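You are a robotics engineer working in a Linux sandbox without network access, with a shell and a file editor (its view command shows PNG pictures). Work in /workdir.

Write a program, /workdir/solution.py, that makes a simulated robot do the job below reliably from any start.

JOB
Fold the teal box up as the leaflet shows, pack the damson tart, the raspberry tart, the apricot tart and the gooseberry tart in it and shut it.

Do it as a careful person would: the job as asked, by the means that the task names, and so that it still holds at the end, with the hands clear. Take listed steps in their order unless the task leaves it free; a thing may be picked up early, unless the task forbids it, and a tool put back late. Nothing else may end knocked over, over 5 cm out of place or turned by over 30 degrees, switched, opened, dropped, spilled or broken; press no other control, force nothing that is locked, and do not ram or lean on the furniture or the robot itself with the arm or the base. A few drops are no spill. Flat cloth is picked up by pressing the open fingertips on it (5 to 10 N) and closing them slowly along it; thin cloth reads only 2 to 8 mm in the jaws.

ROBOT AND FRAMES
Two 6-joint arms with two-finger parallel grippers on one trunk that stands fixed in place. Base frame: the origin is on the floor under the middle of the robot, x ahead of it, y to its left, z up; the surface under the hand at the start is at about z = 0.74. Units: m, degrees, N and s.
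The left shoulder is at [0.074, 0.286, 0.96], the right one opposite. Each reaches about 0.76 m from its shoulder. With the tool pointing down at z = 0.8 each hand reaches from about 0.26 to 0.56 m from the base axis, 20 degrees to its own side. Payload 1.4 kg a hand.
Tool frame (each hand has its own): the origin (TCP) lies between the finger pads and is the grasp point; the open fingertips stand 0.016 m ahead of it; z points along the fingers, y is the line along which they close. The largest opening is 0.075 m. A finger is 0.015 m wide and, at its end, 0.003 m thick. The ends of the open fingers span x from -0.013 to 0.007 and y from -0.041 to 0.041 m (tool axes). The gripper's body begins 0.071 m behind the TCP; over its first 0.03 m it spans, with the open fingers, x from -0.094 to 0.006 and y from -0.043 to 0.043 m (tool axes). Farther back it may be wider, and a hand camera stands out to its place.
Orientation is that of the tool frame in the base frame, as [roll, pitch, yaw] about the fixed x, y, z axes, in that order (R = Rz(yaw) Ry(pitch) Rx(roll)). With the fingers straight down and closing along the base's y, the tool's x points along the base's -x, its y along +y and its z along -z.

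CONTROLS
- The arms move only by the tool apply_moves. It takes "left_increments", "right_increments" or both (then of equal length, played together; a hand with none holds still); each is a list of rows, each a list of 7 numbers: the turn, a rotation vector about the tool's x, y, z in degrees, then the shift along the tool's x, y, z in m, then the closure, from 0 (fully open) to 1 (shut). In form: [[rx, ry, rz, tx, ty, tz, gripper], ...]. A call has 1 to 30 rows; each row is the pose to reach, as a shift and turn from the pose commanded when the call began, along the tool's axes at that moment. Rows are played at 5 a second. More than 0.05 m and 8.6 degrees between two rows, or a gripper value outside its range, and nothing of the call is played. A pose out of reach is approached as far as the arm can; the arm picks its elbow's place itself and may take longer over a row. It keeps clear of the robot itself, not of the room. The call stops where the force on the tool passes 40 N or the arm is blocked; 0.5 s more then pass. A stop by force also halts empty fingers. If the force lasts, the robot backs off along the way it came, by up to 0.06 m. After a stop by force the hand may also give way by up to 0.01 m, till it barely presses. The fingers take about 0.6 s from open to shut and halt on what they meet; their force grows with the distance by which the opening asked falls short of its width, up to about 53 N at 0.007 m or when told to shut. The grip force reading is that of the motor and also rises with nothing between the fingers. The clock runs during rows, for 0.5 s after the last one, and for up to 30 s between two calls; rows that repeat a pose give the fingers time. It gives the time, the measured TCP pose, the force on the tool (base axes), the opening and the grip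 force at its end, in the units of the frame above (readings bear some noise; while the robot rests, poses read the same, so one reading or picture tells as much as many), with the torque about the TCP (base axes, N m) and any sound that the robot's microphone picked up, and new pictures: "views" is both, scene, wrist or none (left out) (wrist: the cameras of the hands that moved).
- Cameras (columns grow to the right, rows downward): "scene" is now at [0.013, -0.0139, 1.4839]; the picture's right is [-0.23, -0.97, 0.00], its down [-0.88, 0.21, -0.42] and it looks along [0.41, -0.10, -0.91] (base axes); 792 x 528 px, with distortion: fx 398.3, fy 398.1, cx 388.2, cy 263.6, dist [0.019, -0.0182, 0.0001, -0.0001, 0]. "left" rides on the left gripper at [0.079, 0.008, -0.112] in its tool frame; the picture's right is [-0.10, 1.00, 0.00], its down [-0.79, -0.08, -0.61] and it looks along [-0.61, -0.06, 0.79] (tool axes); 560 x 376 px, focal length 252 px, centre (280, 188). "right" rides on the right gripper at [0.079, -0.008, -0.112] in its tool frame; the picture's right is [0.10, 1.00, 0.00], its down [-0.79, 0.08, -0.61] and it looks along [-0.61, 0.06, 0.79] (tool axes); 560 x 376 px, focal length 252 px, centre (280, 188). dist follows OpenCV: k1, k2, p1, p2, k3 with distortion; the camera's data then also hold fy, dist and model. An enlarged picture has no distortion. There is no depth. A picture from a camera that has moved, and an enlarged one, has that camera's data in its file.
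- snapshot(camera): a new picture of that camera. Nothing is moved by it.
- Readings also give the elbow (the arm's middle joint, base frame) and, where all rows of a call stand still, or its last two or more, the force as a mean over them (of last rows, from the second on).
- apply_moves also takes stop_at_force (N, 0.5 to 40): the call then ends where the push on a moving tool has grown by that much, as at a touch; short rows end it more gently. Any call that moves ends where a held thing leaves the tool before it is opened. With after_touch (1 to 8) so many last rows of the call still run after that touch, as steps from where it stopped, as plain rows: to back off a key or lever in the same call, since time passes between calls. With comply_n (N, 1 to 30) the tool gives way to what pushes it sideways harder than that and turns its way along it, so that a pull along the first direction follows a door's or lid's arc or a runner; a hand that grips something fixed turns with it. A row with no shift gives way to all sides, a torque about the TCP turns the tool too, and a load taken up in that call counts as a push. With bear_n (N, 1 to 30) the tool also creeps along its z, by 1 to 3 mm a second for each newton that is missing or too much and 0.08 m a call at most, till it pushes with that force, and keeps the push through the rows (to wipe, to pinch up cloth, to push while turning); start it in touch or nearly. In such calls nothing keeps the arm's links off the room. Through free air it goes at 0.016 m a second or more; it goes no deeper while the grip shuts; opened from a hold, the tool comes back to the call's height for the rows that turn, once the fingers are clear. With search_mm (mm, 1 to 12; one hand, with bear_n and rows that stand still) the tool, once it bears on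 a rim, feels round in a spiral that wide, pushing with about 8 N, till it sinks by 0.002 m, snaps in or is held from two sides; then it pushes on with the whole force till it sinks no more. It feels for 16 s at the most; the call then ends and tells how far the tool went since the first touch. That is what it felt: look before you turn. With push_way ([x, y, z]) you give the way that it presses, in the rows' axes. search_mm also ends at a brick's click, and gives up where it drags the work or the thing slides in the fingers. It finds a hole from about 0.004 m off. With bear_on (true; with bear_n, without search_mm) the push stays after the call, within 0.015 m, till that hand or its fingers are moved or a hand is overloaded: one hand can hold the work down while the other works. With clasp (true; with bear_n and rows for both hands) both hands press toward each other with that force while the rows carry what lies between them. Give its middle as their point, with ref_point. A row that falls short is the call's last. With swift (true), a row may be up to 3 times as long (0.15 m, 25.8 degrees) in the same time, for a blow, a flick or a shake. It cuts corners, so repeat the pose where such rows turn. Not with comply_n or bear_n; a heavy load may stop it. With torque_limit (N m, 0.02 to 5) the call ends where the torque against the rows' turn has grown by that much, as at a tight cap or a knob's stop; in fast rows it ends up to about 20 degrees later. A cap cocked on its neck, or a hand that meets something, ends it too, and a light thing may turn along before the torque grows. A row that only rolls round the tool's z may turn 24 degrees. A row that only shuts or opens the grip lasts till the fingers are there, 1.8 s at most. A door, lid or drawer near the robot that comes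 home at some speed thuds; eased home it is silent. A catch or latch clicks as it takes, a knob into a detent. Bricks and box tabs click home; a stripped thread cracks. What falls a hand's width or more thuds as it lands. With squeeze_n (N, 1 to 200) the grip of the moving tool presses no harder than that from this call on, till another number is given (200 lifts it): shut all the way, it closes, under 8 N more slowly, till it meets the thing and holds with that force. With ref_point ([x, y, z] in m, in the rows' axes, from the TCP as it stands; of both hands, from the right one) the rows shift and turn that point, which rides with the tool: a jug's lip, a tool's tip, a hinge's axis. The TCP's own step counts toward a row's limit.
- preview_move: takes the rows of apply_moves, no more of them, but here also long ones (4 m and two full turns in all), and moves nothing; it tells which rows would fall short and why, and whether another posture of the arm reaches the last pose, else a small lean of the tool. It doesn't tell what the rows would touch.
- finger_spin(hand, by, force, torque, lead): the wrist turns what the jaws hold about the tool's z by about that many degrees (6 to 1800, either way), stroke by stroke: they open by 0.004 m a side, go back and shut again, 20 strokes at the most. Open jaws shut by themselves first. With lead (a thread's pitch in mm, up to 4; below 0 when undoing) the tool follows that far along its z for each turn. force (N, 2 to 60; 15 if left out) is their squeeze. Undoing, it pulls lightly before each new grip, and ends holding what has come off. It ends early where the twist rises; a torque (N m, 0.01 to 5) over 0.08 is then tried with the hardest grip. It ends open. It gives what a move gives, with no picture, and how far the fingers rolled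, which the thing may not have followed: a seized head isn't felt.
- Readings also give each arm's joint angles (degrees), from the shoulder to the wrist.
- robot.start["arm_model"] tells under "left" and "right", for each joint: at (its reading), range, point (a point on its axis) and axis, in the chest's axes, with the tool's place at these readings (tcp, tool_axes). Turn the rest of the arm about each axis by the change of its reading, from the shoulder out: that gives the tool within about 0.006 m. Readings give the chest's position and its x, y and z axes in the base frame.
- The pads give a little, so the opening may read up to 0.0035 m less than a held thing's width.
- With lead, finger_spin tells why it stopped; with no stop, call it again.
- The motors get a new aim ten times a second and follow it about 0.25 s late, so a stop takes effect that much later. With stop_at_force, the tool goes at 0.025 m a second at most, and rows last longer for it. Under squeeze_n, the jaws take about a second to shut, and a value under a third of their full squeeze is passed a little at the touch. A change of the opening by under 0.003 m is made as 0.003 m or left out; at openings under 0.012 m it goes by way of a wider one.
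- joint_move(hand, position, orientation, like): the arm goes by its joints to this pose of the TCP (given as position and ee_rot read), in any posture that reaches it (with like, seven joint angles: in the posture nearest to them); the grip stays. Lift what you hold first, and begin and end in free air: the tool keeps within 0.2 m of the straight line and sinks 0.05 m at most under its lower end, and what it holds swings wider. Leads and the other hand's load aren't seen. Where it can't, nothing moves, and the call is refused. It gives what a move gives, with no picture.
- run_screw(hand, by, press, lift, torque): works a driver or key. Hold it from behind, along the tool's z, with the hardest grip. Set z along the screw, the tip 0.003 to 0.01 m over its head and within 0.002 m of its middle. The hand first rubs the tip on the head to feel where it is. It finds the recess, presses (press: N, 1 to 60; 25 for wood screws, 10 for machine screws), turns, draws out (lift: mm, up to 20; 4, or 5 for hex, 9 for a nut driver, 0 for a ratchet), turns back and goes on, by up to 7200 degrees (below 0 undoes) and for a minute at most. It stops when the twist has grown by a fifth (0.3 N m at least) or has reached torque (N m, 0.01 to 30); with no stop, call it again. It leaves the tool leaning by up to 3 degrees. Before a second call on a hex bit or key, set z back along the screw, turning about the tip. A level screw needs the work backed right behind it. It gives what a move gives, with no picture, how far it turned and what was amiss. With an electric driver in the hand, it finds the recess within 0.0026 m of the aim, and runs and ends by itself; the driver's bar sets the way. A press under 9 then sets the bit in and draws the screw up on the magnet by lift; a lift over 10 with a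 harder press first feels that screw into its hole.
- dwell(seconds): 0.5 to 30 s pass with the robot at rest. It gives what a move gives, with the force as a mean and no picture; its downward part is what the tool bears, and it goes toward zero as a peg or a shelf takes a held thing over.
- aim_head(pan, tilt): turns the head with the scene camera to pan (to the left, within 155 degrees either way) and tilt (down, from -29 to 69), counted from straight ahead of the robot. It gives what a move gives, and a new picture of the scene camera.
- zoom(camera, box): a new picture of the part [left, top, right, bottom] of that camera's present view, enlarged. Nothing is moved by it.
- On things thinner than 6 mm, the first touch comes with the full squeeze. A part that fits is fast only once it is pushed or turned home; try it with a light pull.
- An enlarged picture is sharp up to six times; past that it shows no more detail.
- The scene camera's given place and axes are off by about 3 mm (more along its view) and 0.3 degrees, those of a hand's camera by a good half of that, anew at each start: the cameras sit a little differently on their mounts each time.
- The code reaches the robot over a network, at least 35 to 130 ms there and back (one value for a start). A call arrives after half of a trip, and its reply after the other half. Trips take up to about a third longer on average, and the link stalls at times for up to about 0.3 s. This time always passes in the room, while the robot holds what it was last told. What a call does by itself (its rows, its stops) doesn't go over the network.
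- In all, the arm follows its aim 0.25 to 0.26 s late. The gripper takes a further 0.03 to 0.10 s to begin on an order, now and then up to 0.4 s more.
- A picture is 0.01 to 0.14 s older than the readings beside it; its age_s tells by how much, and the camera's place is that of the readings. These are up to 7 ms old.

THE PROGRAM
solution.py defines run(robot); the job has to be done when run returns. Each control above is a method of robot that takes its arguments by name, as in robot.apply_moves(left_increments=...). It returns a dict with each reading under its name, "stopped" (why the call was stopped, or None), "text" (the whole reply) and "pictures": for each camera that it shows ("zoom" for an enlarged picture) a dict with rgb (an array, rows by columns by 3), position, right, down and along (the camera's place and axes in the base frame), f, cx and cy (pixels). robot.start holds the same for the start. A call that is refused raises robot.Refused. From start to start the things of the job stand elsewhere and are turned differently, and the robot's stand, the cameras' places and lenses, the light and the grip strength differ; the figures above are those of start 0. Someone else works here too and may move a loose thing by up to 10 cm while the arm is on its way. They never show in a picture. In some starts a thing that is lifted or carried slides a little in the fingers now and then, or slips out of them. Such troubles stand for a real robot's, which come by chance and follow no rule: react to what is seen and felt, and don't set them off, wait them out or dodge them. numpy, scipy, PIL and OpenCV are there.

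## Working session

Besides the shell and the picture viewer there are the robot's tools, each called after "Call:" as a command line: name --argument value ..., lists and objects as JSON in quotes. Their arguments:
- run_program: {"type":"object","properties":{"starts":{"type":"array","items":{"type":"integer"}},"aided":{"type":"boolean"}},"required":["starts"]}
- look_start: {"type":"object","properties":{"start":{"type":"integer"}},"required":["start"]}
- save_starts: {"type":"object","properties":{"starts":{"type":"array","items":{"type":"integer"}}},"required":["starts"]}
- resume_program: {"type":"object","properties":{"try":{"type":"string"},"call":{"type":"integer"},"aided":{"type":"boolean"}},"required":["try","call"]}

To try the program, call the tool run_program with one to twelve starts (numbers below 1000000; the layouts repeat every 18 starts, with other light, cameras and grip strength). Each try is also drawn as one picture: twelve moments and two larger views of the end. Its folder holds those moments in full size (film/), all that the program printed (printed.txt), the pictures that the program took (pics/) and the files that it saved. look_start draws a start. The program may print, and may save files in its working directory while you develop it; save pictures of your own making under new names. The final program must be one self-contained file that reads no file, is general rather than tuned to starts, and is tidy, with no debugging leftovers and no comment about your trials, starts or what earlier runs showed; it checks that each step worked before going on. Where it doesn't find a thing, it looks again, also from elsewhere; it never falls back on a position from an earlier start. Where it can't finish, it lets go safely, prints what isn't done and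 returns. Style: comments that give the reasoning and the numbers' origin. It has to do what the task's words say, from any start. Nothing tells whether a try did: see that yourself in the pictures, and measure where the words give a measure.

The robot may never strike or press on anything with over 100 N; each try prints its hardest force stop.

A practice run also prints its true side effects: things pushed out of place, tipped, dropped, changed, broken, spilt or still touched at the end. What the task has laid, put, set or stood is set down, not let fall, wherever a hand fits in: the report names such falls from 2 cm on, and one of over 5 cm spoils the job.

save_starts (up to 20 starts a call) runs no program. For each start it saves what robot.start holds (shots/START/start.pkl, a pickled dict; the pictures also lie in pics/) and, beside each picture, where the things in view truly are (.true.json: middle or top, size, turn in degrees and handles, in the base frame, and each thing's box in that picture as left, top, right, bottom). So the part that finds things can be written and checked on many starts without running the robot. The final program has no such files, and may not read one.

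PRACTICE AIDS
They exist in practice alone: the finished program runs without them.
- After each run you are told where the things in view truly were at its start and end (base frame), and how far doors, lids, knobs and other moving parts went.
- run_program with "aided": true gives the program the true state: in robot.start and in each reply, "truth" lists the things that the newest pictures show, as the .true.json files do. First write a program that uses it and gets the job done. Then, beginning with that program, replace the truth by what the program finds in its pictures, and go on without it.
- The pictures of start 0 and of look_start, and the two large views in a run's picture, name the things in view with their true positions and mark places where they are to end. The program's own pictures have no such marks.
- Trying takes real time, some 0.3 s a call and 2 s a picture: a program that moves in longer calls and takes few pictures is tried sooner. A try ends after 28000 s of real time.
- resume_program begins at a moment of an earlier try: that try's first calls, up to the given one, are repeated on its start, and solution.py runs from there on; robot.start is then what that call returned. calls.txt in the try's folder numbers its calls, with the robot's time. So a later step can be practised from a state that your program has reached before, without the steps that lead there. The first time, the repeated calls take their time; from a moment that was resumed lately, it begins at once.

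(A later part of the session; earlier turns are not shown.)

```bash
cd /workdir && cat sight.py
```

```text
# ---------------------------------------------------------------- pictures

def given_frame(picture):
    R = Rotation.from_matrix(np.stack([picture["right"], picture["down"], picture["along"]], 1)).as_matrix()
    return Frame(np.asarray(picture["position"]) * 1000, R)


class View:
    """An enlarged picture, which has no distortion, and the true place of its camera."""

    def __init__(self, picture, frame):
        self.frame, self.f, self.centre = frame, picture["f"], vec(picture["cx"], picture["cy"]) - 0.5
        self.rgb = cv2.GaussianBlur(picture["rgb"].astype(np.float32), (0, 0), 0.7)
        red, green, blue = self.rgb.transpose(2, 0, 1)
        # The card's faces have 2 to 2.5 times as much green as red, and about as much blue as green.
        # Its cut edges and the wood are more red than green, and the robot is grey.
        self.greener = green - red
        self.teal = np.clip(((green - red) / (green + red + 8) - 0.08) / 0.16, 0, 1)
        self.teal[(blue > 1.25 * green) | (blue < 0.6 * green - 12)] = 0  # a face in the shade takes the wood's cast

    def project(self, points):
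        local = self.frame.local(points)
        return local[..., :2] / np.maximum(local[..., 2:], 1) * self.f + self.centre

    def at(self, image, points):
        """An image's values where a grid of points is seen; nan outside the picture."""
        pixels = self.project(points).astype(np.float32)
        return cv2.remap(image, pixels, None, cv2.INTER_LINEAR, borderValue=(np.nan,) * 4)

    def steps(self, image, points, normals, reach, fits):
        """How far along each normal, within reach, the image falls most steeply, and whether it does at all.

        fits(inner, outer) tells where the points to both sides of a step look as they should.
        """
        pixel = self.frame.local(points)[:, 2:] / self.f
        count = int(np.clip(np.median(reach / pixel), 1.5, 60) * 2)
        shifts = np.arange(-count - 5, count + 6) / 2 * pixel
        grid = points[:, None] + shifts[..., None] * normals[:, None]
        profile = np.nan_to_num(self.at(image, grid))
        fall = (profile[:, :-2] - profile[:, 2:])[:, 3:-3]
        before, peak, after = fall[:, :-2], fall[:, 1:-1], fall[:, 2:]
        good = fits(grid[:, :-10], grid[:, 10:]) & (peak >= before) & (peak >= after) & (peak > 2)
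        rows, best = np.arange(len(points)), np.where(good, -np.abs(shifts[:, 5:-5]), -1e6).argmax(1)
        before, peak, after = before[rows, best], peak[rows, best], after[rows, best]
        fine = np.clip((before - after) / (before - 2 * peak + after - 1e-6) / 4, -0.25, 0.25)
        return shifts[rows, best + 5] + fine * pixel[:, 0], good[rows, best], pixel[:, 0]


def across_sight(eye, points, tangents):
    normals = np.cross(points - eye, tangents)
    return normals / np.linalg.norm(normals, axis=1, keepdims=True)


def robust_step(slopes, offsets, noise, spread, drift):
    """The change that best explains the offsets, with no heed of outliers, and how sure of it one can be.

    The unknowns were expected within spread of a value from which they have come by drift already.
    """
    change = np.zeros(len(spread))
    for _ in range(6):
        weights = 1 / (noise ** 2 + (offsets - slopes @ change) ** 2)
        certainty = slopes.T @ (slopes * weights[:, None]) + np.diag(spread ** -2.0)
        change = np.linalg.solve(certainty, slopes.T @ (weights * offsets) - drift / spread ** 2)
    return change, certainty


# ---------------------------------------------------------------- the box in a picture

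def make_chart():
    """The flat blank at four cells to the mm, each with its panel's number."""
    chart = np.zeros((2200, 1120), np.uint8)
    for number, panel in enumerate(PANELS.values(), 1):
        cv2.fillPoly(chart, [np.int32((np.array(panel[3]) + (140, 200)) * 4)], number)
    return chart


def make_rims():
    """For each panel, points on the outlines of both its faces, and the outline's direction there."""
    rims = {}
    for name, (_, _, _, outline) in PANELS.items():
        corners, rows = np.array(outline, float), []
        for a, b in zip(corners, np.roll(corners, -1, 0)):
            count = int(np.linalg.norm(b - a) / 5)
            rows += [(*a + (b - a) * (i + 1) / (count + 1), z, *unit(b - a), 0)
                     for i in range(count) for z in (CARD / 2, -CARD / 2)]
        rims[name] = np.hsplit(np.array(rows), 2)
    return rims


CHART, RIMS = make_chart(), make_rims()


def shows_teal(eye, frames, points):
    """Whether the first thing in each line of sight is a face of the card, not a cut edge or the room."""
    nearest, teal = np.full(len(points), np.inf), np.zeros(len(points), bool)
    for number, frame in enumerate(frames.values(), 1):
        origin = frame.local(eye)
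        rays = frame.local(points) - origin
        depths = (np.sign(origin[2]) * vec(1, 0, -1)[:, None] * CARD / 2 - origin[2]) / (rays[:, 2] + 1e-9)
        columns, rows = (np.clip((origin[i] + depths * rays[:, i] + (140, 200)[i]) * 4, 0, CHART.shape[1 - i] - 1)
                         for i in (0, 1))
        cells = CHART[rows.astype(int), columns.astype(int)]
        met = cells == number
        depth = np.where(met, depths, np.inf).min(0)
        first = depth < nearest
        nearest[first], teal[first] = depth[first], cells[0, first] > 0
    return teal


def teal_borders(eye, box, angles, names=PANELS):
    """Where teal should end in a picture: points, normals away from the teal, and the panels that they are on."""
    frames = {name: box * frame for name, frame in panel_frames(angles).items()}
    points = np.vstack([frames[name](RIMS[name][0]) for name in names])
    normals = across_sight(eye, points, np.vstack([RIMS[name][1] @ frames[name].R.T for name in names]))
    owners = np.concatenate([[name] * len(RIMS[name][0]) for name in names])
    # A strip of teal that is narrower than 3.5 mm is lost in the blur.
    probes = points + vec(-3.5, -1.6, -0.5, 0.5, 1.6, 3.5)[:, None, None] * normals
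    teal = shows_teal(eye, frames, probes.reshape(-1, 3)).reshape(6, -1)
    border = teal[:3].all(0) & ~teal[3:5].any(0) | teal[3:].all(0) & ~teal[1:3].any(0)
    return points[border], (normals * np.where(teal[2], 1, -1)[:, None])[border], owners[border]


def border_score(view, box, angles):
    """Of the borders that the box should show: the length of those that are there, and of those that are not."""
    points, normals, _ = teal_borders(view.frame.p, box, angles)
    teal = view.at(view.teal, points[:, None] + vec(-1.5, 1.5)[:, None] * normals[:, None])
    there = np.maximum(teal[:, 0] - teal[:, 1], 0)
    # Points that crowd in the picture share the length.
    marks = np.c_[view.project(points) * view.frame.local(box.p)[2] / view.f, 5 * normals]
    lengths = 16 / cKDTree(marks).query_ball_point(marks, 8, return_length=True)
    return np.nansum([lengths * there, lengths * (1 - there)], 1)


def fit_box(view, box, angles, reaches, spread, loose=(), names=PANELS):
    """Bring the borders of some panels onto those in the picture, looking ever less far for them.

    The box may shift and turn by spread (six values), and the loose panels may turn. Gives the
    box, the angles and the certainty of the six values.
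    """
    angles, spread = dict(angles), np.append(spread, [3.0] * len(loose))
    drift, certainty = np.zeros(len(spread)), np.diag(spread ** -2.0)
    for reach in reaches:
        points, normals, owners = teal_borders(view.frame.p, box, angles, names)
        seen = np.isfinite(view.at(view.teal, points[:, None])[:, 0])
        if seen.sum() < 20:
            break
        offsets, found, pixel = view.steps(
            view.greener, points[seen], normals[seen], reach,
            lambda inner, outer: (view.at(view.teal, inner) > 0.7) & (view.at(view.teal, outer) < 0.5))
        offsets += 0.4 * pixel  # the blur lets the brighter ground eat into the teal
        points, normals, owners = (values[seen][found] for values in (points, normals, owners))
        slopes, frames = [normals, np.radians(np.cross(points - box.p, normals))], panel_frames(angles)
        for name in loose:
            crease = box * frames[name] * crease_frame(name)
            moved = np.isin(owners, family(name))
            slopes.append(np.radians(np.cross(points - crease.p, normals) @ crease.R[:, 1:2]) * moved[:, None])
        change, certainty = robust_step(np.hstack(slopes), offsets[found], np.hypot(pixel[found] / 2, reach / 4), spread, drift)
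        box, drift = Frame(box.p + change[:3], turn(change[3:6]) @ box.R), drift + change
        angles.update({name: angles[name] + by for name, by in zip(loose, change[6:])})
    return box, angles, certainty[:6, :6]


def blobs(mask, least):
    """The outlines, as (column, row), of a mask's patches that have so many cells at least."""
    outlines = cv2.findContours(np.uint8(mask), cv2.RETR_EXTERNAL, cv2.CHAIN_APPROX_NONE)[0]
    return [outline[:, 0] for outline in outlines if cv2.contourArea(outline) >= least]


def grown(mask, cells):
    return cv2.dilate(np.uint8(mask), cv2.getStructuringElement(cv2.MORPH_ELLIPSE, (2 * cells + 1,) * 2)) > 0


class TableMap:
    """A picture of the head's, laid out on the table in cells of 4 mm."""

    CELL, CORNER = 4.0, vec(60, -760)

    def __init__(self, view):
        self.eye = view.frame.p
        rows, columns = np.mgrid[:220, :440]
        self.points = np.dstack([rows * self.CELL + self.CORNER[0], columns * self.CELL + self.CORNER[1], 0 * rows + TABLE])
        self.teal = np.nan_to_num(view.at(view.teal, self.points))
        self.colour = np.log(np.nan_to_num(view.at(view.rgb, self.points)) + 4)

    def cells(self, points):
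        """The (column, row) at which the camera sees points."""
        flat = self.eye + (points - self.eye) * (self.eye[2] - TABLE) / (self.eye[2] - points[:, 2:])
        return ((flat[:, :2] - self.CORNER) / self.CELL)[:, ::-1]

    def cover(self, box, angles):
        cover = np.zeros(self.teal.shape, np.uint8)
        for name, frame in panel_frames(angles).items():
            corners = (box * frame)([(x, y, 0) for x, y in PANELS[name][3]])
            cv2.fillPoly(cover, [np.int32(self.cells(corners) * 16)], 1, shift=4)
        return cover

    def teal_patch(self):
        """The points of the largest patch of teal; the cut edges don't part it."""
        patches = blobs(grown(self.teal > 0.5, 2), 600)
        return self.points[cv2.fillPoly(np.zeros(self.teal.shape, np.uint8), sorted(patches, key=cv2.contourArea)[-1:], 1) > 0]

    def find_box(self, angles, near=None):
        """The place and turn at which the box would cover the most teal and the least else: near a place, or anywhere."""
        image, offset, found = np.pad(self.teal - 0.4, 60), card_points(angles).mean(0) * (1, 1, 0), []
        patch = self.teal_patch()
        if not len(patch):
            return None
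        middle = near(offset) if near else patch.mean(0)
        for yaw in near.yaw + np.arange(-42, 43, 3) if near else range(-180, 180, 4):
            box = level(*middle, yaw) * Frame(-offset)
            cover = self.cover(box, angles)
            left, top, width, height = cv2.boundingRect(cover)
            window = image[top + 25:top + height + 95, left + 25:left + width + 95]
            scores = cv2.matchTemplate(window, np.float32(cover[top:top + height, left:left + width]), cv2.TM_CCORR)
            _, score, _, (column, row) = cv2.minMaxLoc(scores)
            found.append((score, box + vec(row - 35, column - 35, 0) * self.CELL))
        return max(found, key=lambda entry: entry[0])[1]

    def astray(self, box, angles, before):
        """How much teal, in square mm, there is near the box where an earlier map had none. An arm hides teal, but adds none."""
        cover = self.cover(box, angles)
        return ((self.teal > 0.8) & grown(cover, 30) & ~grown(cover | (before.teal > 0.2), 1)).sum() * self.CELL ** 2

    def survey(self, box, angles, extent=None):
        """The table's nearest and farthest corner, unless known, and the outlines of the dark boards and white signs on it."""
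        cover, x = self.cover(box, angles) > 0, self.points[..., 0]
        red, green, blue = self.colour.transpose(2, 0, 1)
        beside = grown(cover, 12) & ~grown(cover, 4)
        # Light and colour cast are told by the wood beside the box. The wall beyond arm's reach is much like it.
        warmth, light = (red - blue) / np.median((red - blue)[beside]), green - np.median(green[beside])
        wood = (warmth > 0.5) & (warmth < 1.7) & (light > -0.55) & (x < 740)
        labels = cv2.connectedComponents(np.uint8(~grown(~(wood | grown(cover, 2)), 2)))[1]
        top = self.points[labels == np.bincount(labels[cover]).argmax()]
        near, far = extent or (np.percentile(top, 0.2, 0) - 8, np.percentile(top, 99.8, 0) + 8)
        free = (self.points[..., 1] > near[1] + 12) & (self.points[..., 1] < far[1] - 12) & ~grown(cover, 3)
        # The robot is grey, and with its arms parked it shows only at the table's near edge.
        dark = free & (x > near[0] + 12) & (light < -0.7) & (warmth > 1)
        white = free & (x > 400) & (x < 860) & (warmth < 0.42) & (light > -0.1)
        boards, signs = ([self.points[tuple(cv2.convexHull(outline)[:, 0].T[::-1])] for outline in blobs(mask, 600)]
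                         for mask in (dark, white))
        return [near, far], boards, signs


LEVEL_ONLY = vec(30, 30, 0.01, 0.001, 0.001, 10)


def sight_box(view, box, angles, guesses):
    """(score, box, angles) from a box that is roughly placed, and guesses at the angles of some panels."""
    unsure = {member for guess in guesses for name in guess for member in family(name)}
    # A bent crease goes on creeping for a while, and the panels push one another.
    loose = [name for name in PANELS if name in unsure or angles[name] > 5]
    box = fit_box(view, box, angles, (10, 6, 4, 2), LEVEL_ONLY, loose, [name for name in PANELS if name not in unsure])[0]

    def worth(fit):
        return border_score(view, *fit) @ (1, -1)

    # A panel looks much alike to either side of the line of sight, so the three best guesses that differ are fitted.
    shapes = []
    for shape in sorted(({**angles, **guess} for guess in guesses or [{}]), key=lambda shape: -worth((box, shape))):
        if all(max(abs(shape[name] - other[name]) for name in PANELS) > 7 for other in shapes):
            shapes.append(shape)
    box, angles = max((fit_box(view, box, shape, (3, 2, 1.5), LEVEL_ONLY, loose)[:2] for shape in shapes[:3]), key=worth)
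    found, missed = border_score(view, box, angles)
    return found / max(found + missed, 250), box, angles


# Each filling's colour as log(red / green), log(green / blue) and log(red), and the pastry's.
FILLINGS = {"damson": (0.82, 0.15, 3.85), "raspberry": (1.75, 0.28, 5.05), "apricot": (0.6, 1.38, 5.42),
            "gooseberry": (-0.03, 1.43, 4.88)}
PASTRY = (0.25, 0.55, 5.2)


def find_tart(view, name, middle, reach, cell, table):
    """Where on the table a tart stands, within reach of a place at that height, and how well it fits, up to one.

    From above it is a ring of pastry round the filling, which lies 15 mm up and has a pastry star on it.
    """
    count, half = int((reach + 27) / cell), int(27 / cell)
    offsets = np.mgrid[-count:count + 1, -count:count + 1, :1].transpose(1, 2, 3, 0)[:, :, 0] * cell
    red, green, blue = np.log(np.nan_to_num(view.at(view.rgb, middle + 15 * EZ + offsets)) + 12).transpose(2, 0, 1)
    colours, (x, y) = np.dstack([red - green, green - blue, red]), np.mgrid[-half:half + 1, -half:half + 1] * cell
    radius, quarters = np.hypot(x, y), atan2(y, x) % 360 // 90

    def like(colour, spread):
        return np.float32(np.exp(-(((colours - colour) / spread) ** 2).sum(2) / 2))

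    def share(likeness, inner, outer):
        """How much of a ring has a colour; little, unless each quarter of it has some."""
        parts = [np.float32((radius >= inner) & (radius < outer) & (quarters == quarter)) for quarter in range(4)]
        shares = np.maximum([cv2.filter2D(likeness, -1, part / part.sum()) for part in parts], 0)
        return np.sqrt(shares.min(0) * shares.max(0))

    fillings = {other: like(colour, (0.33, 0.36, 0.65)) for other, colour in FILLINGS.items()}
    filling, pastry = fillings[name] * (fillings[name] >= np.max(list(fillings.values()), 0)), like(PASTRY, (0.3, 0.4, 0.6))
    scores = np.sqrt(share(filling, 8, 21) * np.sqrt(share(pastry, 21, 26) * np.minimum(2 * share(pastry, 0, 6), 1)))
    scores *= ((middle + offsets > table[0] + 25) & (middle + offsets < table[1] - 25))[..., :2].all(2)
    best = np.unravel_index(scores.argmax(), scores.shape)
    return middle + offsets[best], scores[best]


STAND = 197.0  # the robot's stand hides the table up to here from the head


class Head:
    """The scene camera. It stays as it is aimed, so that its one error can be taken out of all pictures."""

    def __init__(self, rig):
        self.rig, self.error, self.gaze, self.picture = rig, Frame(), None, None

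    def aim(self, gaze):
        if gaze != self.gaze:
            self.rig.take(self.rig.robot.aim_head(pan=gaze[0], tilt=gaze[1]))
            self.gaze, self.picture = gaze, self.rig.reply["pictures"]["scene"]

    def view(self, points=None, margin=15):
        """A new picture of some points and so many mm round them, or of all there is."""
        size = vec(*self.picture["rgb"].shape[1::-1])
        low, span = vec(0, 0), size
        if points is not None:
            local = (given_frame(self.picture) * self.error).local(points)
            pixels = local[:, :2] / local[:, 2:] * self.picture["f"] + (self.picture["cx"], self.picture["cy"])
            border = 2 * margin * self.picture["f"] / local[:, 2].min()
            span = size * np.clip(((np.ptp(pixels, axis=0) + border) / size).max(), 1 / 6, 1)
            low = np.clip((pixels.min(0) + pixels.max(0) - span) / 2, 0, size - span)
        picture = self.rig.zoom("scene", low, low + span)
        view = View(picture, given_frame(picture) * self.error)
        hidden = view.project([(x, y, TABLE) for x, y in ((0, -600), (STAND, -600), (STAND, 600), (0, 600))])
        cv2.fillPoly(view.teal, [np.int32(hidden)], np.nan)
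        return view

    def level(self, box):
        """Take out the camera's error, from the flat blank: it lies level on the table. Gives its true place."""
        view = self.view(box(card_points({})))
        seen = fit_box(view, box, {}, (6, 3, 2, 2), vec(30, 30, 5, 0.4, 0.4, 10))[0]
        sight = seen.p - view.frame.p
        box = level(*(seen.p + sight * (TABLE - seen.p[2]) / sight[2]), seen.yaw)
        self.error = self.error * view.frame.inverse() * box * seen.inverse() * view.frame
        return box


# ---------------------------------------------------------------- the hands' cameras

def make_finger_edges():
    """Points on the edges that the open fingers show the camera, and directions with the finger to their left."""
    rows = []
    for a, b, count in (((6, 2.1, 12.5), (6, 6.63, -13.11), 14), ((6, 8.2, -16.8), (6, 21.99, -50), 16),
                        ((-32.1, 0, -20), (-8.66, 0, 14), 16), ((6, 0.64, 16), (6, 0.8, 16), 3)):
        for side in (1, -1):
            start, end = ((vec(*corner) + EY * FULL_OPENING / 2) * (1, side, 1) for corner in (a, b))
            rows += [(*point, *unit(start - end) * side) for point in np.linspace(start, end, count)]
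    return np.hsplit(np.array(rows), 2)


FINGER_EDGES = make_finger_edges()


def camera_mount(pictures, given):
    """A hand camera's place in the tool's frame, from where it sees the open fingers.

    They are dark and stay in place, so in the mean of some pictures they stand out against whatever was behind.
    """
    view = View({**pictures[0], "rgb": np.mean([picture["rgb"] for picture in pictures], 0)}, given)
    dark, (points, tangents), drift = -view.rgb.mean(2), FINGER_EDGES, np.zeros(3)
    for reach in (6, 4, 2, 1, 1):
        normals = across_sight(view.frame.p, points, tangents)
        offsets, found, pixel = view.steps(dark, points, normals, reach,
                                           lambda inner, outer: view.at(dark, inner) > view.at(dark, outer) + 20)
        change = robust_step(-normals[found], offsets[found], np.hypot(pixel[found] / 2, reach / 6), np.full(3, 3.0), drift)[0]
        view.frame, drift = view.frame + change, drift + change
    return view.frame


def hand_shadow(view, mount, opening):
    """The pixels of a hand camera's picture that the hand itself may fill."""
    height, width = view.teal.shape
    rows, columns = np.mgrid[2:height:4, 2:width:4]
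    rays = np.dstack([(np.dstack([columns, rows]) - view.centre) / view.f, np.ones(rows.shape)]).reshape(-1, 3)
    gap = np.min([hand_gap(mount(rays * depth), opening) for depth in range(60, 165, 4)], 0)
    return cv2.resize(np.float32(gap.reshape(rows.shape)), (width, height)) < 3.5


def sight_blank(view, box):
    """The flat blank in a hand camera's picture, though the camera may be turned by some degrees more than supposed."""
    points, normals, _ = teal_borders(view.frame.p, box, {})
    probes = (points[::3] + vec(-15, -5, 5, 15)[:, None, None] * normals[::3]) - view.frame.p
    turns = [view.frame.R @ turn(angles) @ view.frame.R.T for angles in np.mgrid[-9:10:1.5, -9:10:1.5, -6:7:3].reshape(3, -1).T]
    scores = [np.nansum((view.at(view.teal, probes @ R.T + view.frame.p) - 0.5) * vec(1, 1, -1, -1)[:, None]) for R in turns]
    R = turns[int(np.argmax(scores))]
    return fit_box(view, Frame(view.frame.p + R @ (box.p - view.frame.p), R @ box.R), {}, (12, 8, 5, 3, 2, 2), vec(30, 30, 15, 4, 4, 4))[::2]


VIEW_NOISE = vec(0.5, 0.5, 0.4, 0.12, 0.12, 0.12)


def difference(a, b):
    """The shift and the turn that take pose b to pose a."""
    return np.append(a.p - b.p, rotvec(a.R @ b.R.T))


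def fit_arm(arm, shots, box):
    """Set an arm's errors and its camera's mount from shots (angles read, picture) of the blank.

    Gives the number of shots that agree with them.
    """
    q, picture = shots[0]
    arm.mount = camera_mount([picture for _, picture in shots], forward(arm.side, q)[0].inverse() * given_frame(picture))
    views = [View(picture, None) for _, picture in shots]
    hidden = hand_shadow(views[0], arm.mount, FULL_OPENING)
    for _ in range(2):
        sightings = []
        for (q, _), view in zip(shots, views):
            view.frame, view.teal[hidden] = arm.true(q) * arm.mount, np.nan
            seen, certainty = sight_blank(view, box)
            # The joints' friction puts each pose off a little, which counts the more the farther the blank is.
            lever = np.eye(6)
            lever[:3, 3:] = np.radians(np.cross(np.eye(3), seen.p - arm.true(q).p)).T
            doubt = 4 * np.linalg.inv(certainty) + lever @ np.diag(VIEW_NOISE ** 2) @ lever.T
            sightings.append((q, arm.true(q).inverse() * seen, np.linalg.inv(np.linalg.cholesky(doubt))))

        def misfits(error):
            arm.correct(error)
            return np.array([weight @ difference(arm.true(q) * seen, box) for q, seen, weight in sightings])

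        for loss in ("soft_l1", "cauchy"):
            arm.correct(least_squares(lambda error: np.append(misfits(error), (error - USUAL_ERROR) / ERROR_SPREAD),
                                      arm.error, loss=loss, f_scale=2).x)
    return int((np.abs(misfits(arm.error)).max(1) < 4.5).sum())
```

```bash
cd /workdir && cat paths.py
```

```text
# ---------------------------------------------------------------- paths of the hands, in the box's frame

FRONT_PANELS = ("front", "top", "inner", "fearL", "fearR")
AMPLE = 8.0  # so much room, in mm or in degrees of a joint, is as good as more


class Plan:
    """A path that an arm can follow, in legs of some ways each."""

    def __init__(self, merit, arm, legs):
        self.merit, self.arm, self.legs = merit, arm, legs


class Paths:
    """The paths by which a hand could do one thing, each as (cost, legs), and the panels that it has to touch."""

    def __init__(self, hands, paths, angles, touched):
        self.hands, self.card, self.paths, tools = hands, card_points(angles, touched), [], []
        for cost, legs in paths:
            ways = sum(legs, [])
            # The hand keeps the same room to the box wherever that lies.
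            room = min(hand_gap(way.tool.local(way.box(self.card)), way.opening).min() for way in ways)
            if room > 0:
                self.paths.append((cost + max(5 - room, 0) / 2, len(tools), legs))
                tools += [way.tool for way in ways]
        self.tools = Frame([tool.p for tool in tools], np.array([tool.R for tool in tools]))

    def plans(self, rig, box, things, least, other=None):
        """The plans that have the least room, first those that best keep off the joints' stops and all else."""
        def room_for(arm, ways, room):
            for way in ways:
                if room >= least:
                    room = min(room, arm.margin(way), rig.clearance(arm, way.tool, way.opening, things, other),
                               cdist(arm.bulk_at(way.tool)[1], way.box(self.card)).min() - FOREARM_RADIUS)
            return room

        if not self.paths:
            return
        costs, starts, paths = zip(*self.paths)
        found, hopes = [], []
        for arm in (getattr(rig, hand) for hand in self.hands):
            margins = np.minimum.reduceat(arm.margin(Way(box * self.tools)), starts)
            hopes += [(min(margin, AMPLE), cost - min(costs), arm, legs) for margin, cost, legs in zip(margins, costs, paths)]
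        for room, cost, arm, legs in sorted((hope for hope in hopes if hope[0] >= least), key=lambda hope: hope[1] - hope[0]):
            while found and found[-1].merit >= room - cost:
                yield found.pop()
            legs = [[way.on(box) for way in leg] for leg in legs]
            if (room := room_for(arm, sum(legs, []), room)) >= least:
                found = sorted([Plan(room - cost, arm, legs)] + found, key=lambda plan: plan.merit)
        yield from found[::-1]


def hold(point, heading, flip, pitch=0.0):
    """A grip on the faces of the card, in the flat blank's axes: where the fingers end and which way they point.

    With pitch the hand leans toward its camera's side, in the card's plane.
    """
    z = vec(cos(heading), sin(heading), 0)
    return placed((*point, 0), axes(z, flip * cross(EZ, z)) @ turn(-pitch * EY), TIP)


def leaning(lean, pitch, flip=1):
    """The fingers close along the box's y; the hand leans to the front by lean, and to its camera's side by pitch."""
    return turn(lean * EX) @ axes(-EZ, -flip * EX) @ turn(-pitch * EY)


def backed_off(way, distance):
    return Way(way.tool + -distance * way.tool.R[:, 2], way.opening, box=way.box)


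def over_table(way):
    """Backed off until the fingers' corners are 2 mm over the table, on which a leaning finger would jam."""
    corners = way.tool([TIP + (x, side * (way.opening / 2 + 2.2), 0) for x in (-6, 6) for side in (1, -1)])
    return backed_off(way, max(2 - corners[:, 2].min(), 0) / max(-way.tool.R[2, 2], 0.3))


def places_on(name):
    """Where along its crease a panel may be taken, each with its cost."""
    middle, span = {"side": (0, 60), "wing": (228, 30), "flap": (0, 40)}[name[:4]]
    return (0, middle), (1, middle - span), (1, middle + span)


def pinching(name, angles):
    """Raise a panel that lies on the table, far enough for a finger to get under it.

    One finger presses on the card inside the crease, the other squeezes the panel's edge, and the hand
    rolls about the first. The forces stay within the hand, so neither the light blank nor the soft arm
    has to take them. The edge creeps off the fingertip within seconds, so it is one quick stroke.
    """
    inset, end, length, parent = 13, 43, reach_of(name), PANELS[name][0]
    first = -atan2(CARD + 0.3, inset + length)  # rolled back at first, so that the outer finger reaches the table
    press, push = 29, 6  # at a friction of 0.6 the inner finger then bears a squeeze of 17 N

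    def chord(angle):
        """From the inner fingertip to the lower corner of the edge: how far out and how far up."""
        return inset + length * cos(angle) + CARD / 2 * sin(angle), length * sin(angle) - CARD / 2 * (1 + cos(angle))

    out, up = chord(max(angles[name], 0))
    on_pad = max(up * cos(first) - out * sin(first), 0)
    stroke = []
    for out, up in map(chord, np.linspace(max(angles[name], 0), end, 9)):
        width = np.sqrt(out ** 2 + up ** 2 - on_pad ** 2)
        stroke.append((atan2(up, out) - atan2(on_pad, width), width))
    (_, width), (last, narrow) = stroke[0], stroke[-1]
    wide = min(width + 12, FULL_OPENING)

    def path(along, finger):
        crease = panel_frame(parent, angles) * crease_frame(name, along)

        def way(roll, width, opening, press=0.0, push=0.0, lift=0.0):
            at = fingertip(finger, width)
            R = turn(roll * EY) @ axes(-EZ, finger * EY)
            return Way(crease * placed((inset, 0, CARD / 2 + lift), R, at), opening, crease.R @ vec(push, 0, -press), at)

        spread = first * width / wide, wide, wide
        return ([way(*spread, lift=12)], [way(*spread, lift=-1), way(*spread, press)],
                [way(first, width, width - 2, press, push)], [way(roll, w, w, press, push) for roll, w in stroke[1:]],
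                [way(last, narrow + 14, narrow + 14, 8)],
                [way(last, narrow + 14, narrow + 14, lift=-1), way(last / 2, narrow + 14, narrow + 14, lift=45)])

    return Paths(("left",), [(cost, path(along, finger)) for cost, along in places_on(name) for finger in (1, -1)],
                 angles, family(name) + [parent])


def edge_grips(name, angles):
    """Grips (cost, hold, angle) over a panel's outer edge. The panel comes to that angle as the fingers close."""
    start, length, grips = angles[name], reach_of(name), []
    aloft = PANELS[name][0] == "lid"
    choice = (0, 10, 20) if name == "flap" else (25, 40, 55, 62, 70, 80) if aloft else (55, 62, 70, 80)
    for angle in sorted({max(start, angle) for angle in choice}):
        if angle - start > 56:  # with a friction of 0.6 the fingers would squeeze the panel out
            continue
        depth = 20 if aloft else min(25, (length * sin(start) - 3) / sin(angle))
        for cost, along in places_on(name):
            crease = crease_frame(name, along)
            grips += [(cost + (angle - start) / 12 + abs(pitch) / 12,
                       hold(crease((depth - length, 0, 0))[:2], crease.yaw, flip, pitch), angle)
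                      for flip in (1, -1) for pitch in ((-35, -20, 0, 20, 35) if aloft else (0, 25))]
    return grips


def ear_grips(name, angles):
    """Grips on an ear from above. The fingers widen to one side, and have to stay clear of the side wall."""
    across, along, grips = (1 if name[-1] == "R" else -1), (1 if name[0] == "b" else -1), []
    for flip in (1, -1):
        outward = hold((0, 0), 90 + 90 * across, flip).R[1, 0] * along < 0
        point = (across * (SIDE_EDGE - 24), along * (EAR_CREASE + (28 if outward else 42)))
        grips += [((not outward) + pitch / 8, hold(point, 90 + 90 * across, flip, pitch), angles[name])
                  for pitch in ((0, 15) if outward else (0,))]
    return grips


def handling(name, angles, grip, angle, out, back):
    """Take a panel by its faces, bring it through two legs of (its angle, the box's pose, press) and let it go."""
    def panel(angle):
        return panel_frame(name, {**angles, name: angle})

    def way(angle, box=Frame(), press=0.0):
        return Way(box * panel(angle) * grip, 0, -press * EZ, box=box)

    # The panel lies aslant between the open fingers, its edge on the outer pad.
    crease = crease_frame(name)
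    edge = crease((-reach_of(name), crease.local(grip(TIP))[1], 0))
    depth = min(np.linalg.norm(edge - grip(TIP)), 30)
    opening = depth * abs(np.tan(np.radians(angle - angles[name]))) + 24
    shift = panel(angles[name])(edge) - panel(angle)(edge) + panel(angle).R[:, 2] * (opening / 2 - 12)
    around, last = Way(way(angle).tool + shift, opening), way(*back[-1])
    return ([backed_off(around, depth + 15)], [over_table(Way(around.tool, opening - less)) for less in (0, 18)],
            [way(*point) for point in out], [way(*point) for point in back],
            [backed_off(Way(last.tool, 42, box=last.box), depth + 15)])


def bending(name, angles, press=5.0):
    """Turn a panel about its crease, while the table keeps the rest from turning.

    It springs back by four tenths, so it goes as far as its neighbours allow. A lid that stands up is laid on
    the table meanwhile, by rocking the box.
    """
    # A side that lies low gives too short a grip for the whole way, so it is first brought half up.
    # The flap is left at 70 degrees: its spring against the front wall is what holds the lid shut.
    end = {"side": 134 if angles[name] > 28 else 90, "fear": 150, "bear": 150, "wing": 148, "flap": 122}[name[:4]]
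    rest = max(angles[name], KEPT * end)
    rock = angles["back"] + angles["lid"] if PANELS[name][0] == "lid" else 0

    def path(grip, angle):
        upright, first = max(angle, 80), 0 if rock else press / 2
        out = [(angle, Frame(), first), (upright, Frame(), first)]
        out += [(upright, rocked(t * rock), t * press / 3) for t in (0.25, 0.5, 0.75, 1) if rock]
        out += [(a, rocked(rock), press) for a in np.linspace(upright, end, 7)[1:]]
        back = [(a, rocked(rock)) for a in np.linspace(end, rest, 5)[1:]] + [(rest, rocked(t * rock)) for t in (0.67, 0.33, 0) if rock]
        return handling(name, angles, grip, angle, out, back)

    grips = ear_grips(name, angles) if "ear" in name else edge_grips(name, angles)
    return Paths(("left",), [(cost, path(grip, angle)) for cost, grip, angle in grips], angles, family(name))


def by_the_front(angles, hands, height, out, back):
    """Grip the double wall from above, down to a height, and bring the box through two legs of (pose, press)."""
    def path(grip):
        def leg(points):
            return [Way(box * grip, 0, -press * EZ, box=box) for box, press in points]

        last = back[-1][0]
        return [Way(grip + 45 * EZ, 36)], [Way(grip, 36)], leg(out), leg(back), [Way(last * grip + 45 * EZ, 36, box=last)]

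    return Paths(hands, [(abs(along) / 20 + abs(pitch) / 12, path(placed((along, 3.3 - END_CREASE, height), leaning(0, pitch, flip), TIP)))
                         for along in (-30, 0, 30) for flip in (1, -1) for pitch in (-30, -15, 0, 15, 30, 45)], angles, FRONT_PANELS)


def carrying(angles, poses):
    """Slide the box through some poses: by its double wall, or else by the side that stands higher."""
    if angles["front"] > 80:
        return by_the_front(angles, ("left", "right"), TART_HEIGHT + 11, [(box, 0) for box in poses], [(poses[-1], 0)])
    name = "sideR" if angles["sideR"] > angles["sideL"] + 20 else "sideL"

    def path(grip, angle):
        press = (angle - angles[name]) / 20  # against the crease's spring
        return handling(name, angles, grip, angle, [(angle, box, press) for box in poses], [(angle, poses[-1], press)])

    return Paths(("left",), [(cost, path(grip, angle)) for cost, grip, angle in edge_grips(name, angles)], angles, family(name))


def dragging(angles, poses):
    """Slide the blank under the shut fingertips, which hold on it better than it does on the table."""
    def path(x, heading, pitch):
        corner = lowest_corner(pitch)

        def way(box, lift, press=0.0):
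            return Way(box * placed((x, 30, CARD + lift), turn(heading * EZ) @ leaning(0, pitch), corner), 0, -press * EZ, corner, box)

        return [way(poses[0], 25)], [way(box, 0, 8) for box in poses], [way(poses[-1], 25)]

    return Paths(("left", "right"), [(pitch / 12 - x / 40, path(x, heading, pitch)) for x in (0, -55)
                                     for heading in (-45, 0, 45) for pitch in (0, 15, 30)], angles, ["base", "back"])


def tipping(angles):
    """Stand the tray on the back wall and set it down again: the table does the bending, and the lid comes up."""
    rocks = np.linspace(0, 82, 13)
    return by_the_front(angles, ("left",), 17, [(rocked(a), 1 + a / 12) for a in rocks],
                        [(rocked(a), max(a - 35, 0) / 6) for a in rocks[-2::-1]])


def holding(angles):
    """Grip a side near its back end, and tip the blank about its far end if a finger doesn't fit under the near one."""
    tipped = rocked(6.5 if angles["front"] + angles["top"] + angles["inner"] < 35 else 0, FLAP_EDGE)

    def path(name, flip, pitch):
        crease = crease_frame(name, 60)
        grip = hold(crease((25 - WALL, 0, 0))[:2], crease.yaw, flip * crease.R[0, 0], flip * pitch)
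        at, upright = panel_frame(name, angles) * grip, panel_frame(name, {name: 90}) * grip
        return [Way(at + 45 * EZ, 30)], [Way(at, 30)], [Way(tipped * upright, 0, box=tipped)], [Way(upright, 0, -5 * EZ)]

    # The hand leans to the back, out of the other one's way.
    return Paths(("left",), [(cost + (name == "sideR"), path(name, flip, pitch)) for name in ("sideL", "sideR")
                             for cost, flip, pitch in ((0, 1, 35), (0, -1, 20), (1, 1, 20), (1, -1, 5))], angles, ["sideL", "sideR"])


def rolling(angles):
    """Lift the front wall against the ears, wipe the inner wall over them, squeeze it to the front wall and draw it down.

    The front wall has to stand upright before the inner wall meets the ears, or it drags them along.
    The points are the inner fingertip's y and z, the lean, the opening, the push and the press.
    """
    wipe = [(-55, 69, 35, 45, 4, 4), (-46, 50, 17, 45, 3, 5), (-44, 33, 0, 45, 2, 5), (-50, 17, 0, 38, 1, 3), (-60, 5, 0, 28, 0, 1)]
    if angles["front"] > 80:
        hover, down, roll = (-63, 80, 0, 40), [(-63, 12, 0, 40)], [(-63, 6, 0, 40)]
    elif angles["top"] + angles["inner"] > 45:  # a wall that has sprung back is stood up by the outer finger
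        hover, down = (-155, 100, 40, 75), [(-155, 60, 40, 75)]
        roll = [(-93, 63, 40, 75), (-68, 70, 40, 75, 1), (-35, 81, 40, 75, 3)] + wipe
    else:
        hover, down = (-205, 48, 40, 0), [(-200, 18, 40, 0), (-164, 16, 40, 0)]
        roll = [(-164, 50, 40, 0, 0, -1), (-148, 70, 40, 0, 1, -1), (-120, 76, 40, 0, 2), (-90, 80, 35, 45, 3), (-70, 79, 35, 45, 4, 2)] + wipe

    def path(x, pitch):
        def way(y, z, lean, opening, push=0.0, press=0.0):
            at = fingertip(1, opening)
            return Way(placed((x, y, z), leaning(lean, pitch), at), opening, (0, push, -press), at)

        # The tabs would jam on the base short of their slots. The hand leans out, so that its pad lifts the inner wall.
        low = 6 + 6 * sin(pitch)
        rock = [way(-82, low - 2 + lean / 4, lean, 0) for lean in (0, 0, 7, 7, 7, 0)]
        seat = [way(-83, low, 0, 0, 0, press) for press in (24, 24, 0)]
        # The jaws leave wide open and go high, so that they miss a wall that springs up again.
        away = [way(-46, z, 0, FULL_OPENING) for z in (low + 3, low + 3, 100)]
        return ([way(*hover)], [way(*point) for point in down], [way(*point) for point in roll + [(-74, 5, 0, 14)]],
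                rock, [way(-76, low + 7, 0, 15)], seat, away)

    return Paths(("right",), [(pitch / 10 - x / 15, path(x, pitch)) for x in (0, -20) for pitch in (0, 15, 25, 35, 42)],
                 angles, FRONT_PANELS + ("base",))


def pressing(angles, force, hand, y=3.5 - END_CREASE):
    """The shut fingertips bear on the top of the double wall, lying across it so as not to miss it, or on the lid.

    They touch before they press: the aim for a force lies to the side, too, where the hand leans.
    """
    def path(x, lean, pitch, quarter):
        corner = lowest_corner(-lean * quarter)

        def way(z, press=0.0):
            return Way(placed((x, y - lean / 35, z), leaning(lean, pitch) @ turn(quarter * EZ), corner), 0, -press * EZ, corner)

        return [way(80)], [way(56), way(49), way(49), way(51, force)]

    # The right hand leans to the front, out of the left one's way.
    places = itertools.product((0, -45, 45), (25, 35, 43)) if hand == "right" else [(0, 0)]
    return Paths((hand,), [(lean / 8 + abs(x) / 90 + pitch / 15, path(x, lean, pitch, quarter)) for x, lean in places
                           for pitch in (0, 15, 30) for quarter in (-90, 90)], angles, (*FRONT_PANELS, *family("lid")))


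TUCK = range(68, 84)  # the lid's angles while the flap's edge goes from 20 mm over the front wall to 20 mm down in the box


def tucking(angles):
    """The fingers straddle the double wall, so that the box stays while the lid comes over. Then they push the flap in.

    The flap would else land on the wall. They hold it 10 degrees past the upright, and go down with it.
    """
    def path(lean, pitch):
        R = leaning(lean, pitch)

        def astride(z, opening):
            return Way(placed((0, 5.5 - END_CREASE, z), R, TIP), opening)

        def on_flap(lid):
            flap = panel_frame("flap", {"back": 90, "lid": lid, "flap": 190 - lid})
            return Way(placed(flap((0, FLAP_CREASE + min(18, 178 - 2 * lid), -CARD / 2)), R, TIP + 2.2 * EY), 0)

        return ([astride(80, 42)], [astride(38, 42), astride(38, 42), astride(38, 21)],
                [backed_off(astride(38, 24), 45), Way(on_flap(TUCK[0]).tool + (0, -45, 12), 0)],
                [on_flap(lid) for lid in TUCK], [backed_off(on_flap(TUCK[-1]), 40)])

    return Paths(("right",), [(abs(lean - 38) / 5 + pitch / 12, path(lean, pitch)) for lean in (33, 38, 45) for pitch in (0, 15, 30)],
                 angles, FRONT_PANELS)


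def closing(angles):
    """A finger pushes the lid over from behind. The back wall's crease is the softer, so that wall comes up first."""
    first = angles["back"], angles["lid"]

    def path(flip, pitch):
        def way(back, lid, along, lean, up=0.0, off=0.0, press=0.0, push=0.0):
            at = lowest_corner(pitch * (not up)) + (0, -flip * (2.2 + up / 6), -up)
            lid = panel_frame("lid", {"back": max(back, first[0]), "lid": max(lid, first[1])})
            return Way(placed(lid((0, LID_CREASE + along, -CARD / 2 - off)), leaning(-lean, pitch, flip), at), 0, (0, -push, -press), at)

        if sum(first) < 60:  # a low lid is lifted on the finger's back
            along, push = 85, 0
            up = [way(*first, 195, 50, 20, 10), way(*first, 166, 50, 20), way(55, 3, 164, 50, 20), way(75, 6, 164, 45, 20),
                  way(88, 8, 140, 38), way(90, 18, 130, 25), way(90, 32, 115, 12), way(90, 45, 98, 5)]
        else:  # one that has been bent before is pushed near its crease, or the wings would come down on the ears
            along, push = 45, 2
            up = [way(*first, 42, 42, off=20), way(*first, 42, 42), way(70, 45, 42, 30, push=1)]
        return (up[:1], up[1:] + [way(90, 54, along, 3, push=push)], [way(90, lid, along, 0, press=150 / along, push=push) for lid in TUCK],
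                [way(90, 90, along, 0, press=650 / along)], [way(90, 90, along, 0, off=off) for off in (8, 50)])

    return Paths(("left",), [(abs(pitch) / 12, path(flip, pitch)) for flip in (1, -1) for pitch in (0, 15, 30, -15)],
                 angles, family("back"))


def tart_grip(place, heading, pitch):
    """The pads are on the tart's middle, and the fingers' lowest corner is 4 mm over its underside."""
    return placed(place + (4 + 7 * cos(pitch) + 6 * sin(pitch)) * EZ, turn(heading * EZ) @ leaning(0, pitch), (0, 0, 9))


class Packing:
    """The paths by which some tarts, given by their places, could be carried into the box one after the other."""

    NARROW = TART_WIDTH + 10  # the opening between the walls and the other tarts

    def __init__(self, tarts, packed, angles):
        self.tarts, self.card = tarts, np.vstack([card_points(angles)] + [TART_SKIN + place for place in packed])
        self.spots = [spot for spot in SPOTS if all(np.linalg.norm(spot - place) > TART_WIDTH + 2 for place in packed)]

    def plans(self, rig, box, things, least):
        """The plan for the first tart, if all have one. The spots that are hardest to reach are filled first."""
        card, spots, plans = box(self.card), [tuple(box(spot)) for spot in self.spots], []

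        def around(place):
            return np.vstack([card, things[(things[:, 2] > place[2] + 2) & (np.hypot(*(things - place)[:, :2].T) > 30)]])

        @functools.cache
        def grip(arm, pitch, place):
            """The best (room, heading, opening) at a place."""
            points, found = around(place), []
            opening = self.NARROW if np.abs(box.local(place)).max() < END_CREASE else FULL_OPENING
            for heading in sorted(range(-120, 121, 15), key=abs):
                tools, room = [tart_grip(place + rise * EZ, heading - 15 * arm.side, pitch) for rise in (0, 20, 45, 65)], AMPLE
                for tool in tools[::-1]:
                    if room >= least:
                        room = min(room, arm.margin(Way(tool)))
                        room = min(room, rig.clearance(arm, tool, opening, points) + 2) if room >= least else room
                if room >= least:
                    found.append((room - abs(heading) / 60, heading - 15 * arm.side, opening))
                if found and max(found)[0] > AMPLE - abs(heading) / 60 - 1:
                    break
            return max(found, default=None)

        def carry(arm, pitch, start, spot):
            (_, first, opening), (_, last, _) = grip(arm, pitch, tuple(start)), grip(arm, pitch, spot)

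            def way(place, t, opening=0.0):
                return Way(tart_grip(place, first + t * (last - first), pitch), opening)

            # No higher than the other tarts and the walls ask for, so that a slip would be a short fall.
            ways = []
            for t in np.linspace(0, 1, int(np.linalg.norm(spot - start) / 24) + 2):
                place = start + t * (spot - start)
                near = np.abs(box.local(place)[:2]).max() < END_CREASE + TART_WIDTH / 2 + 34
                ways.append(way(vec(*place[:2], TABLE + (WALL + 13 if near else BOARD + TART_HEIGHT + 10)), t))
            points = around(start)
            if all(arm.margin(way) > least / 2 and rig.clearance(arm, way.tool, TART_WIDTH, points) > least for way in ways):
                return ([way(start + 45 * EZ, 0, opening)], [way(start, 0, opening)], ways, [way(spot - EZ / 2, 1)],
                        [way(spot + 65 * EZ, 1, self.NARROW)])

        for start in self.tarts:
            options = []
            for arm, pitch in itertools.product((rig.right, rig.left), (0, 12, 24, 36, 44)):
                pick = grip(arm, pitch, tuple(start))
                for spot in spots if pick else ():
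                    if put := grip(arm, pitch, spot):
                        merit = min(pick[0], put[0]) - pitch / 8
                        options.append((merit + np.linalg.norm(spot - arm.foot((60, 300 * arm.side, TABLE))) / 8, merit, arm, pitch, spot))
            for _, merit, arm, pitch, spot in sorted(options, key=lambda option: -option[0]):
                if legs := carry(arm, pitch, start, spot):
                    plans.append(Plan(merit, arm, legs))
                    spots.remove(spot)
                    break
            else:
                return
        yield Plan(min(plan.merit for plan in plans), plans[0].arm, plans[0].legs)
```

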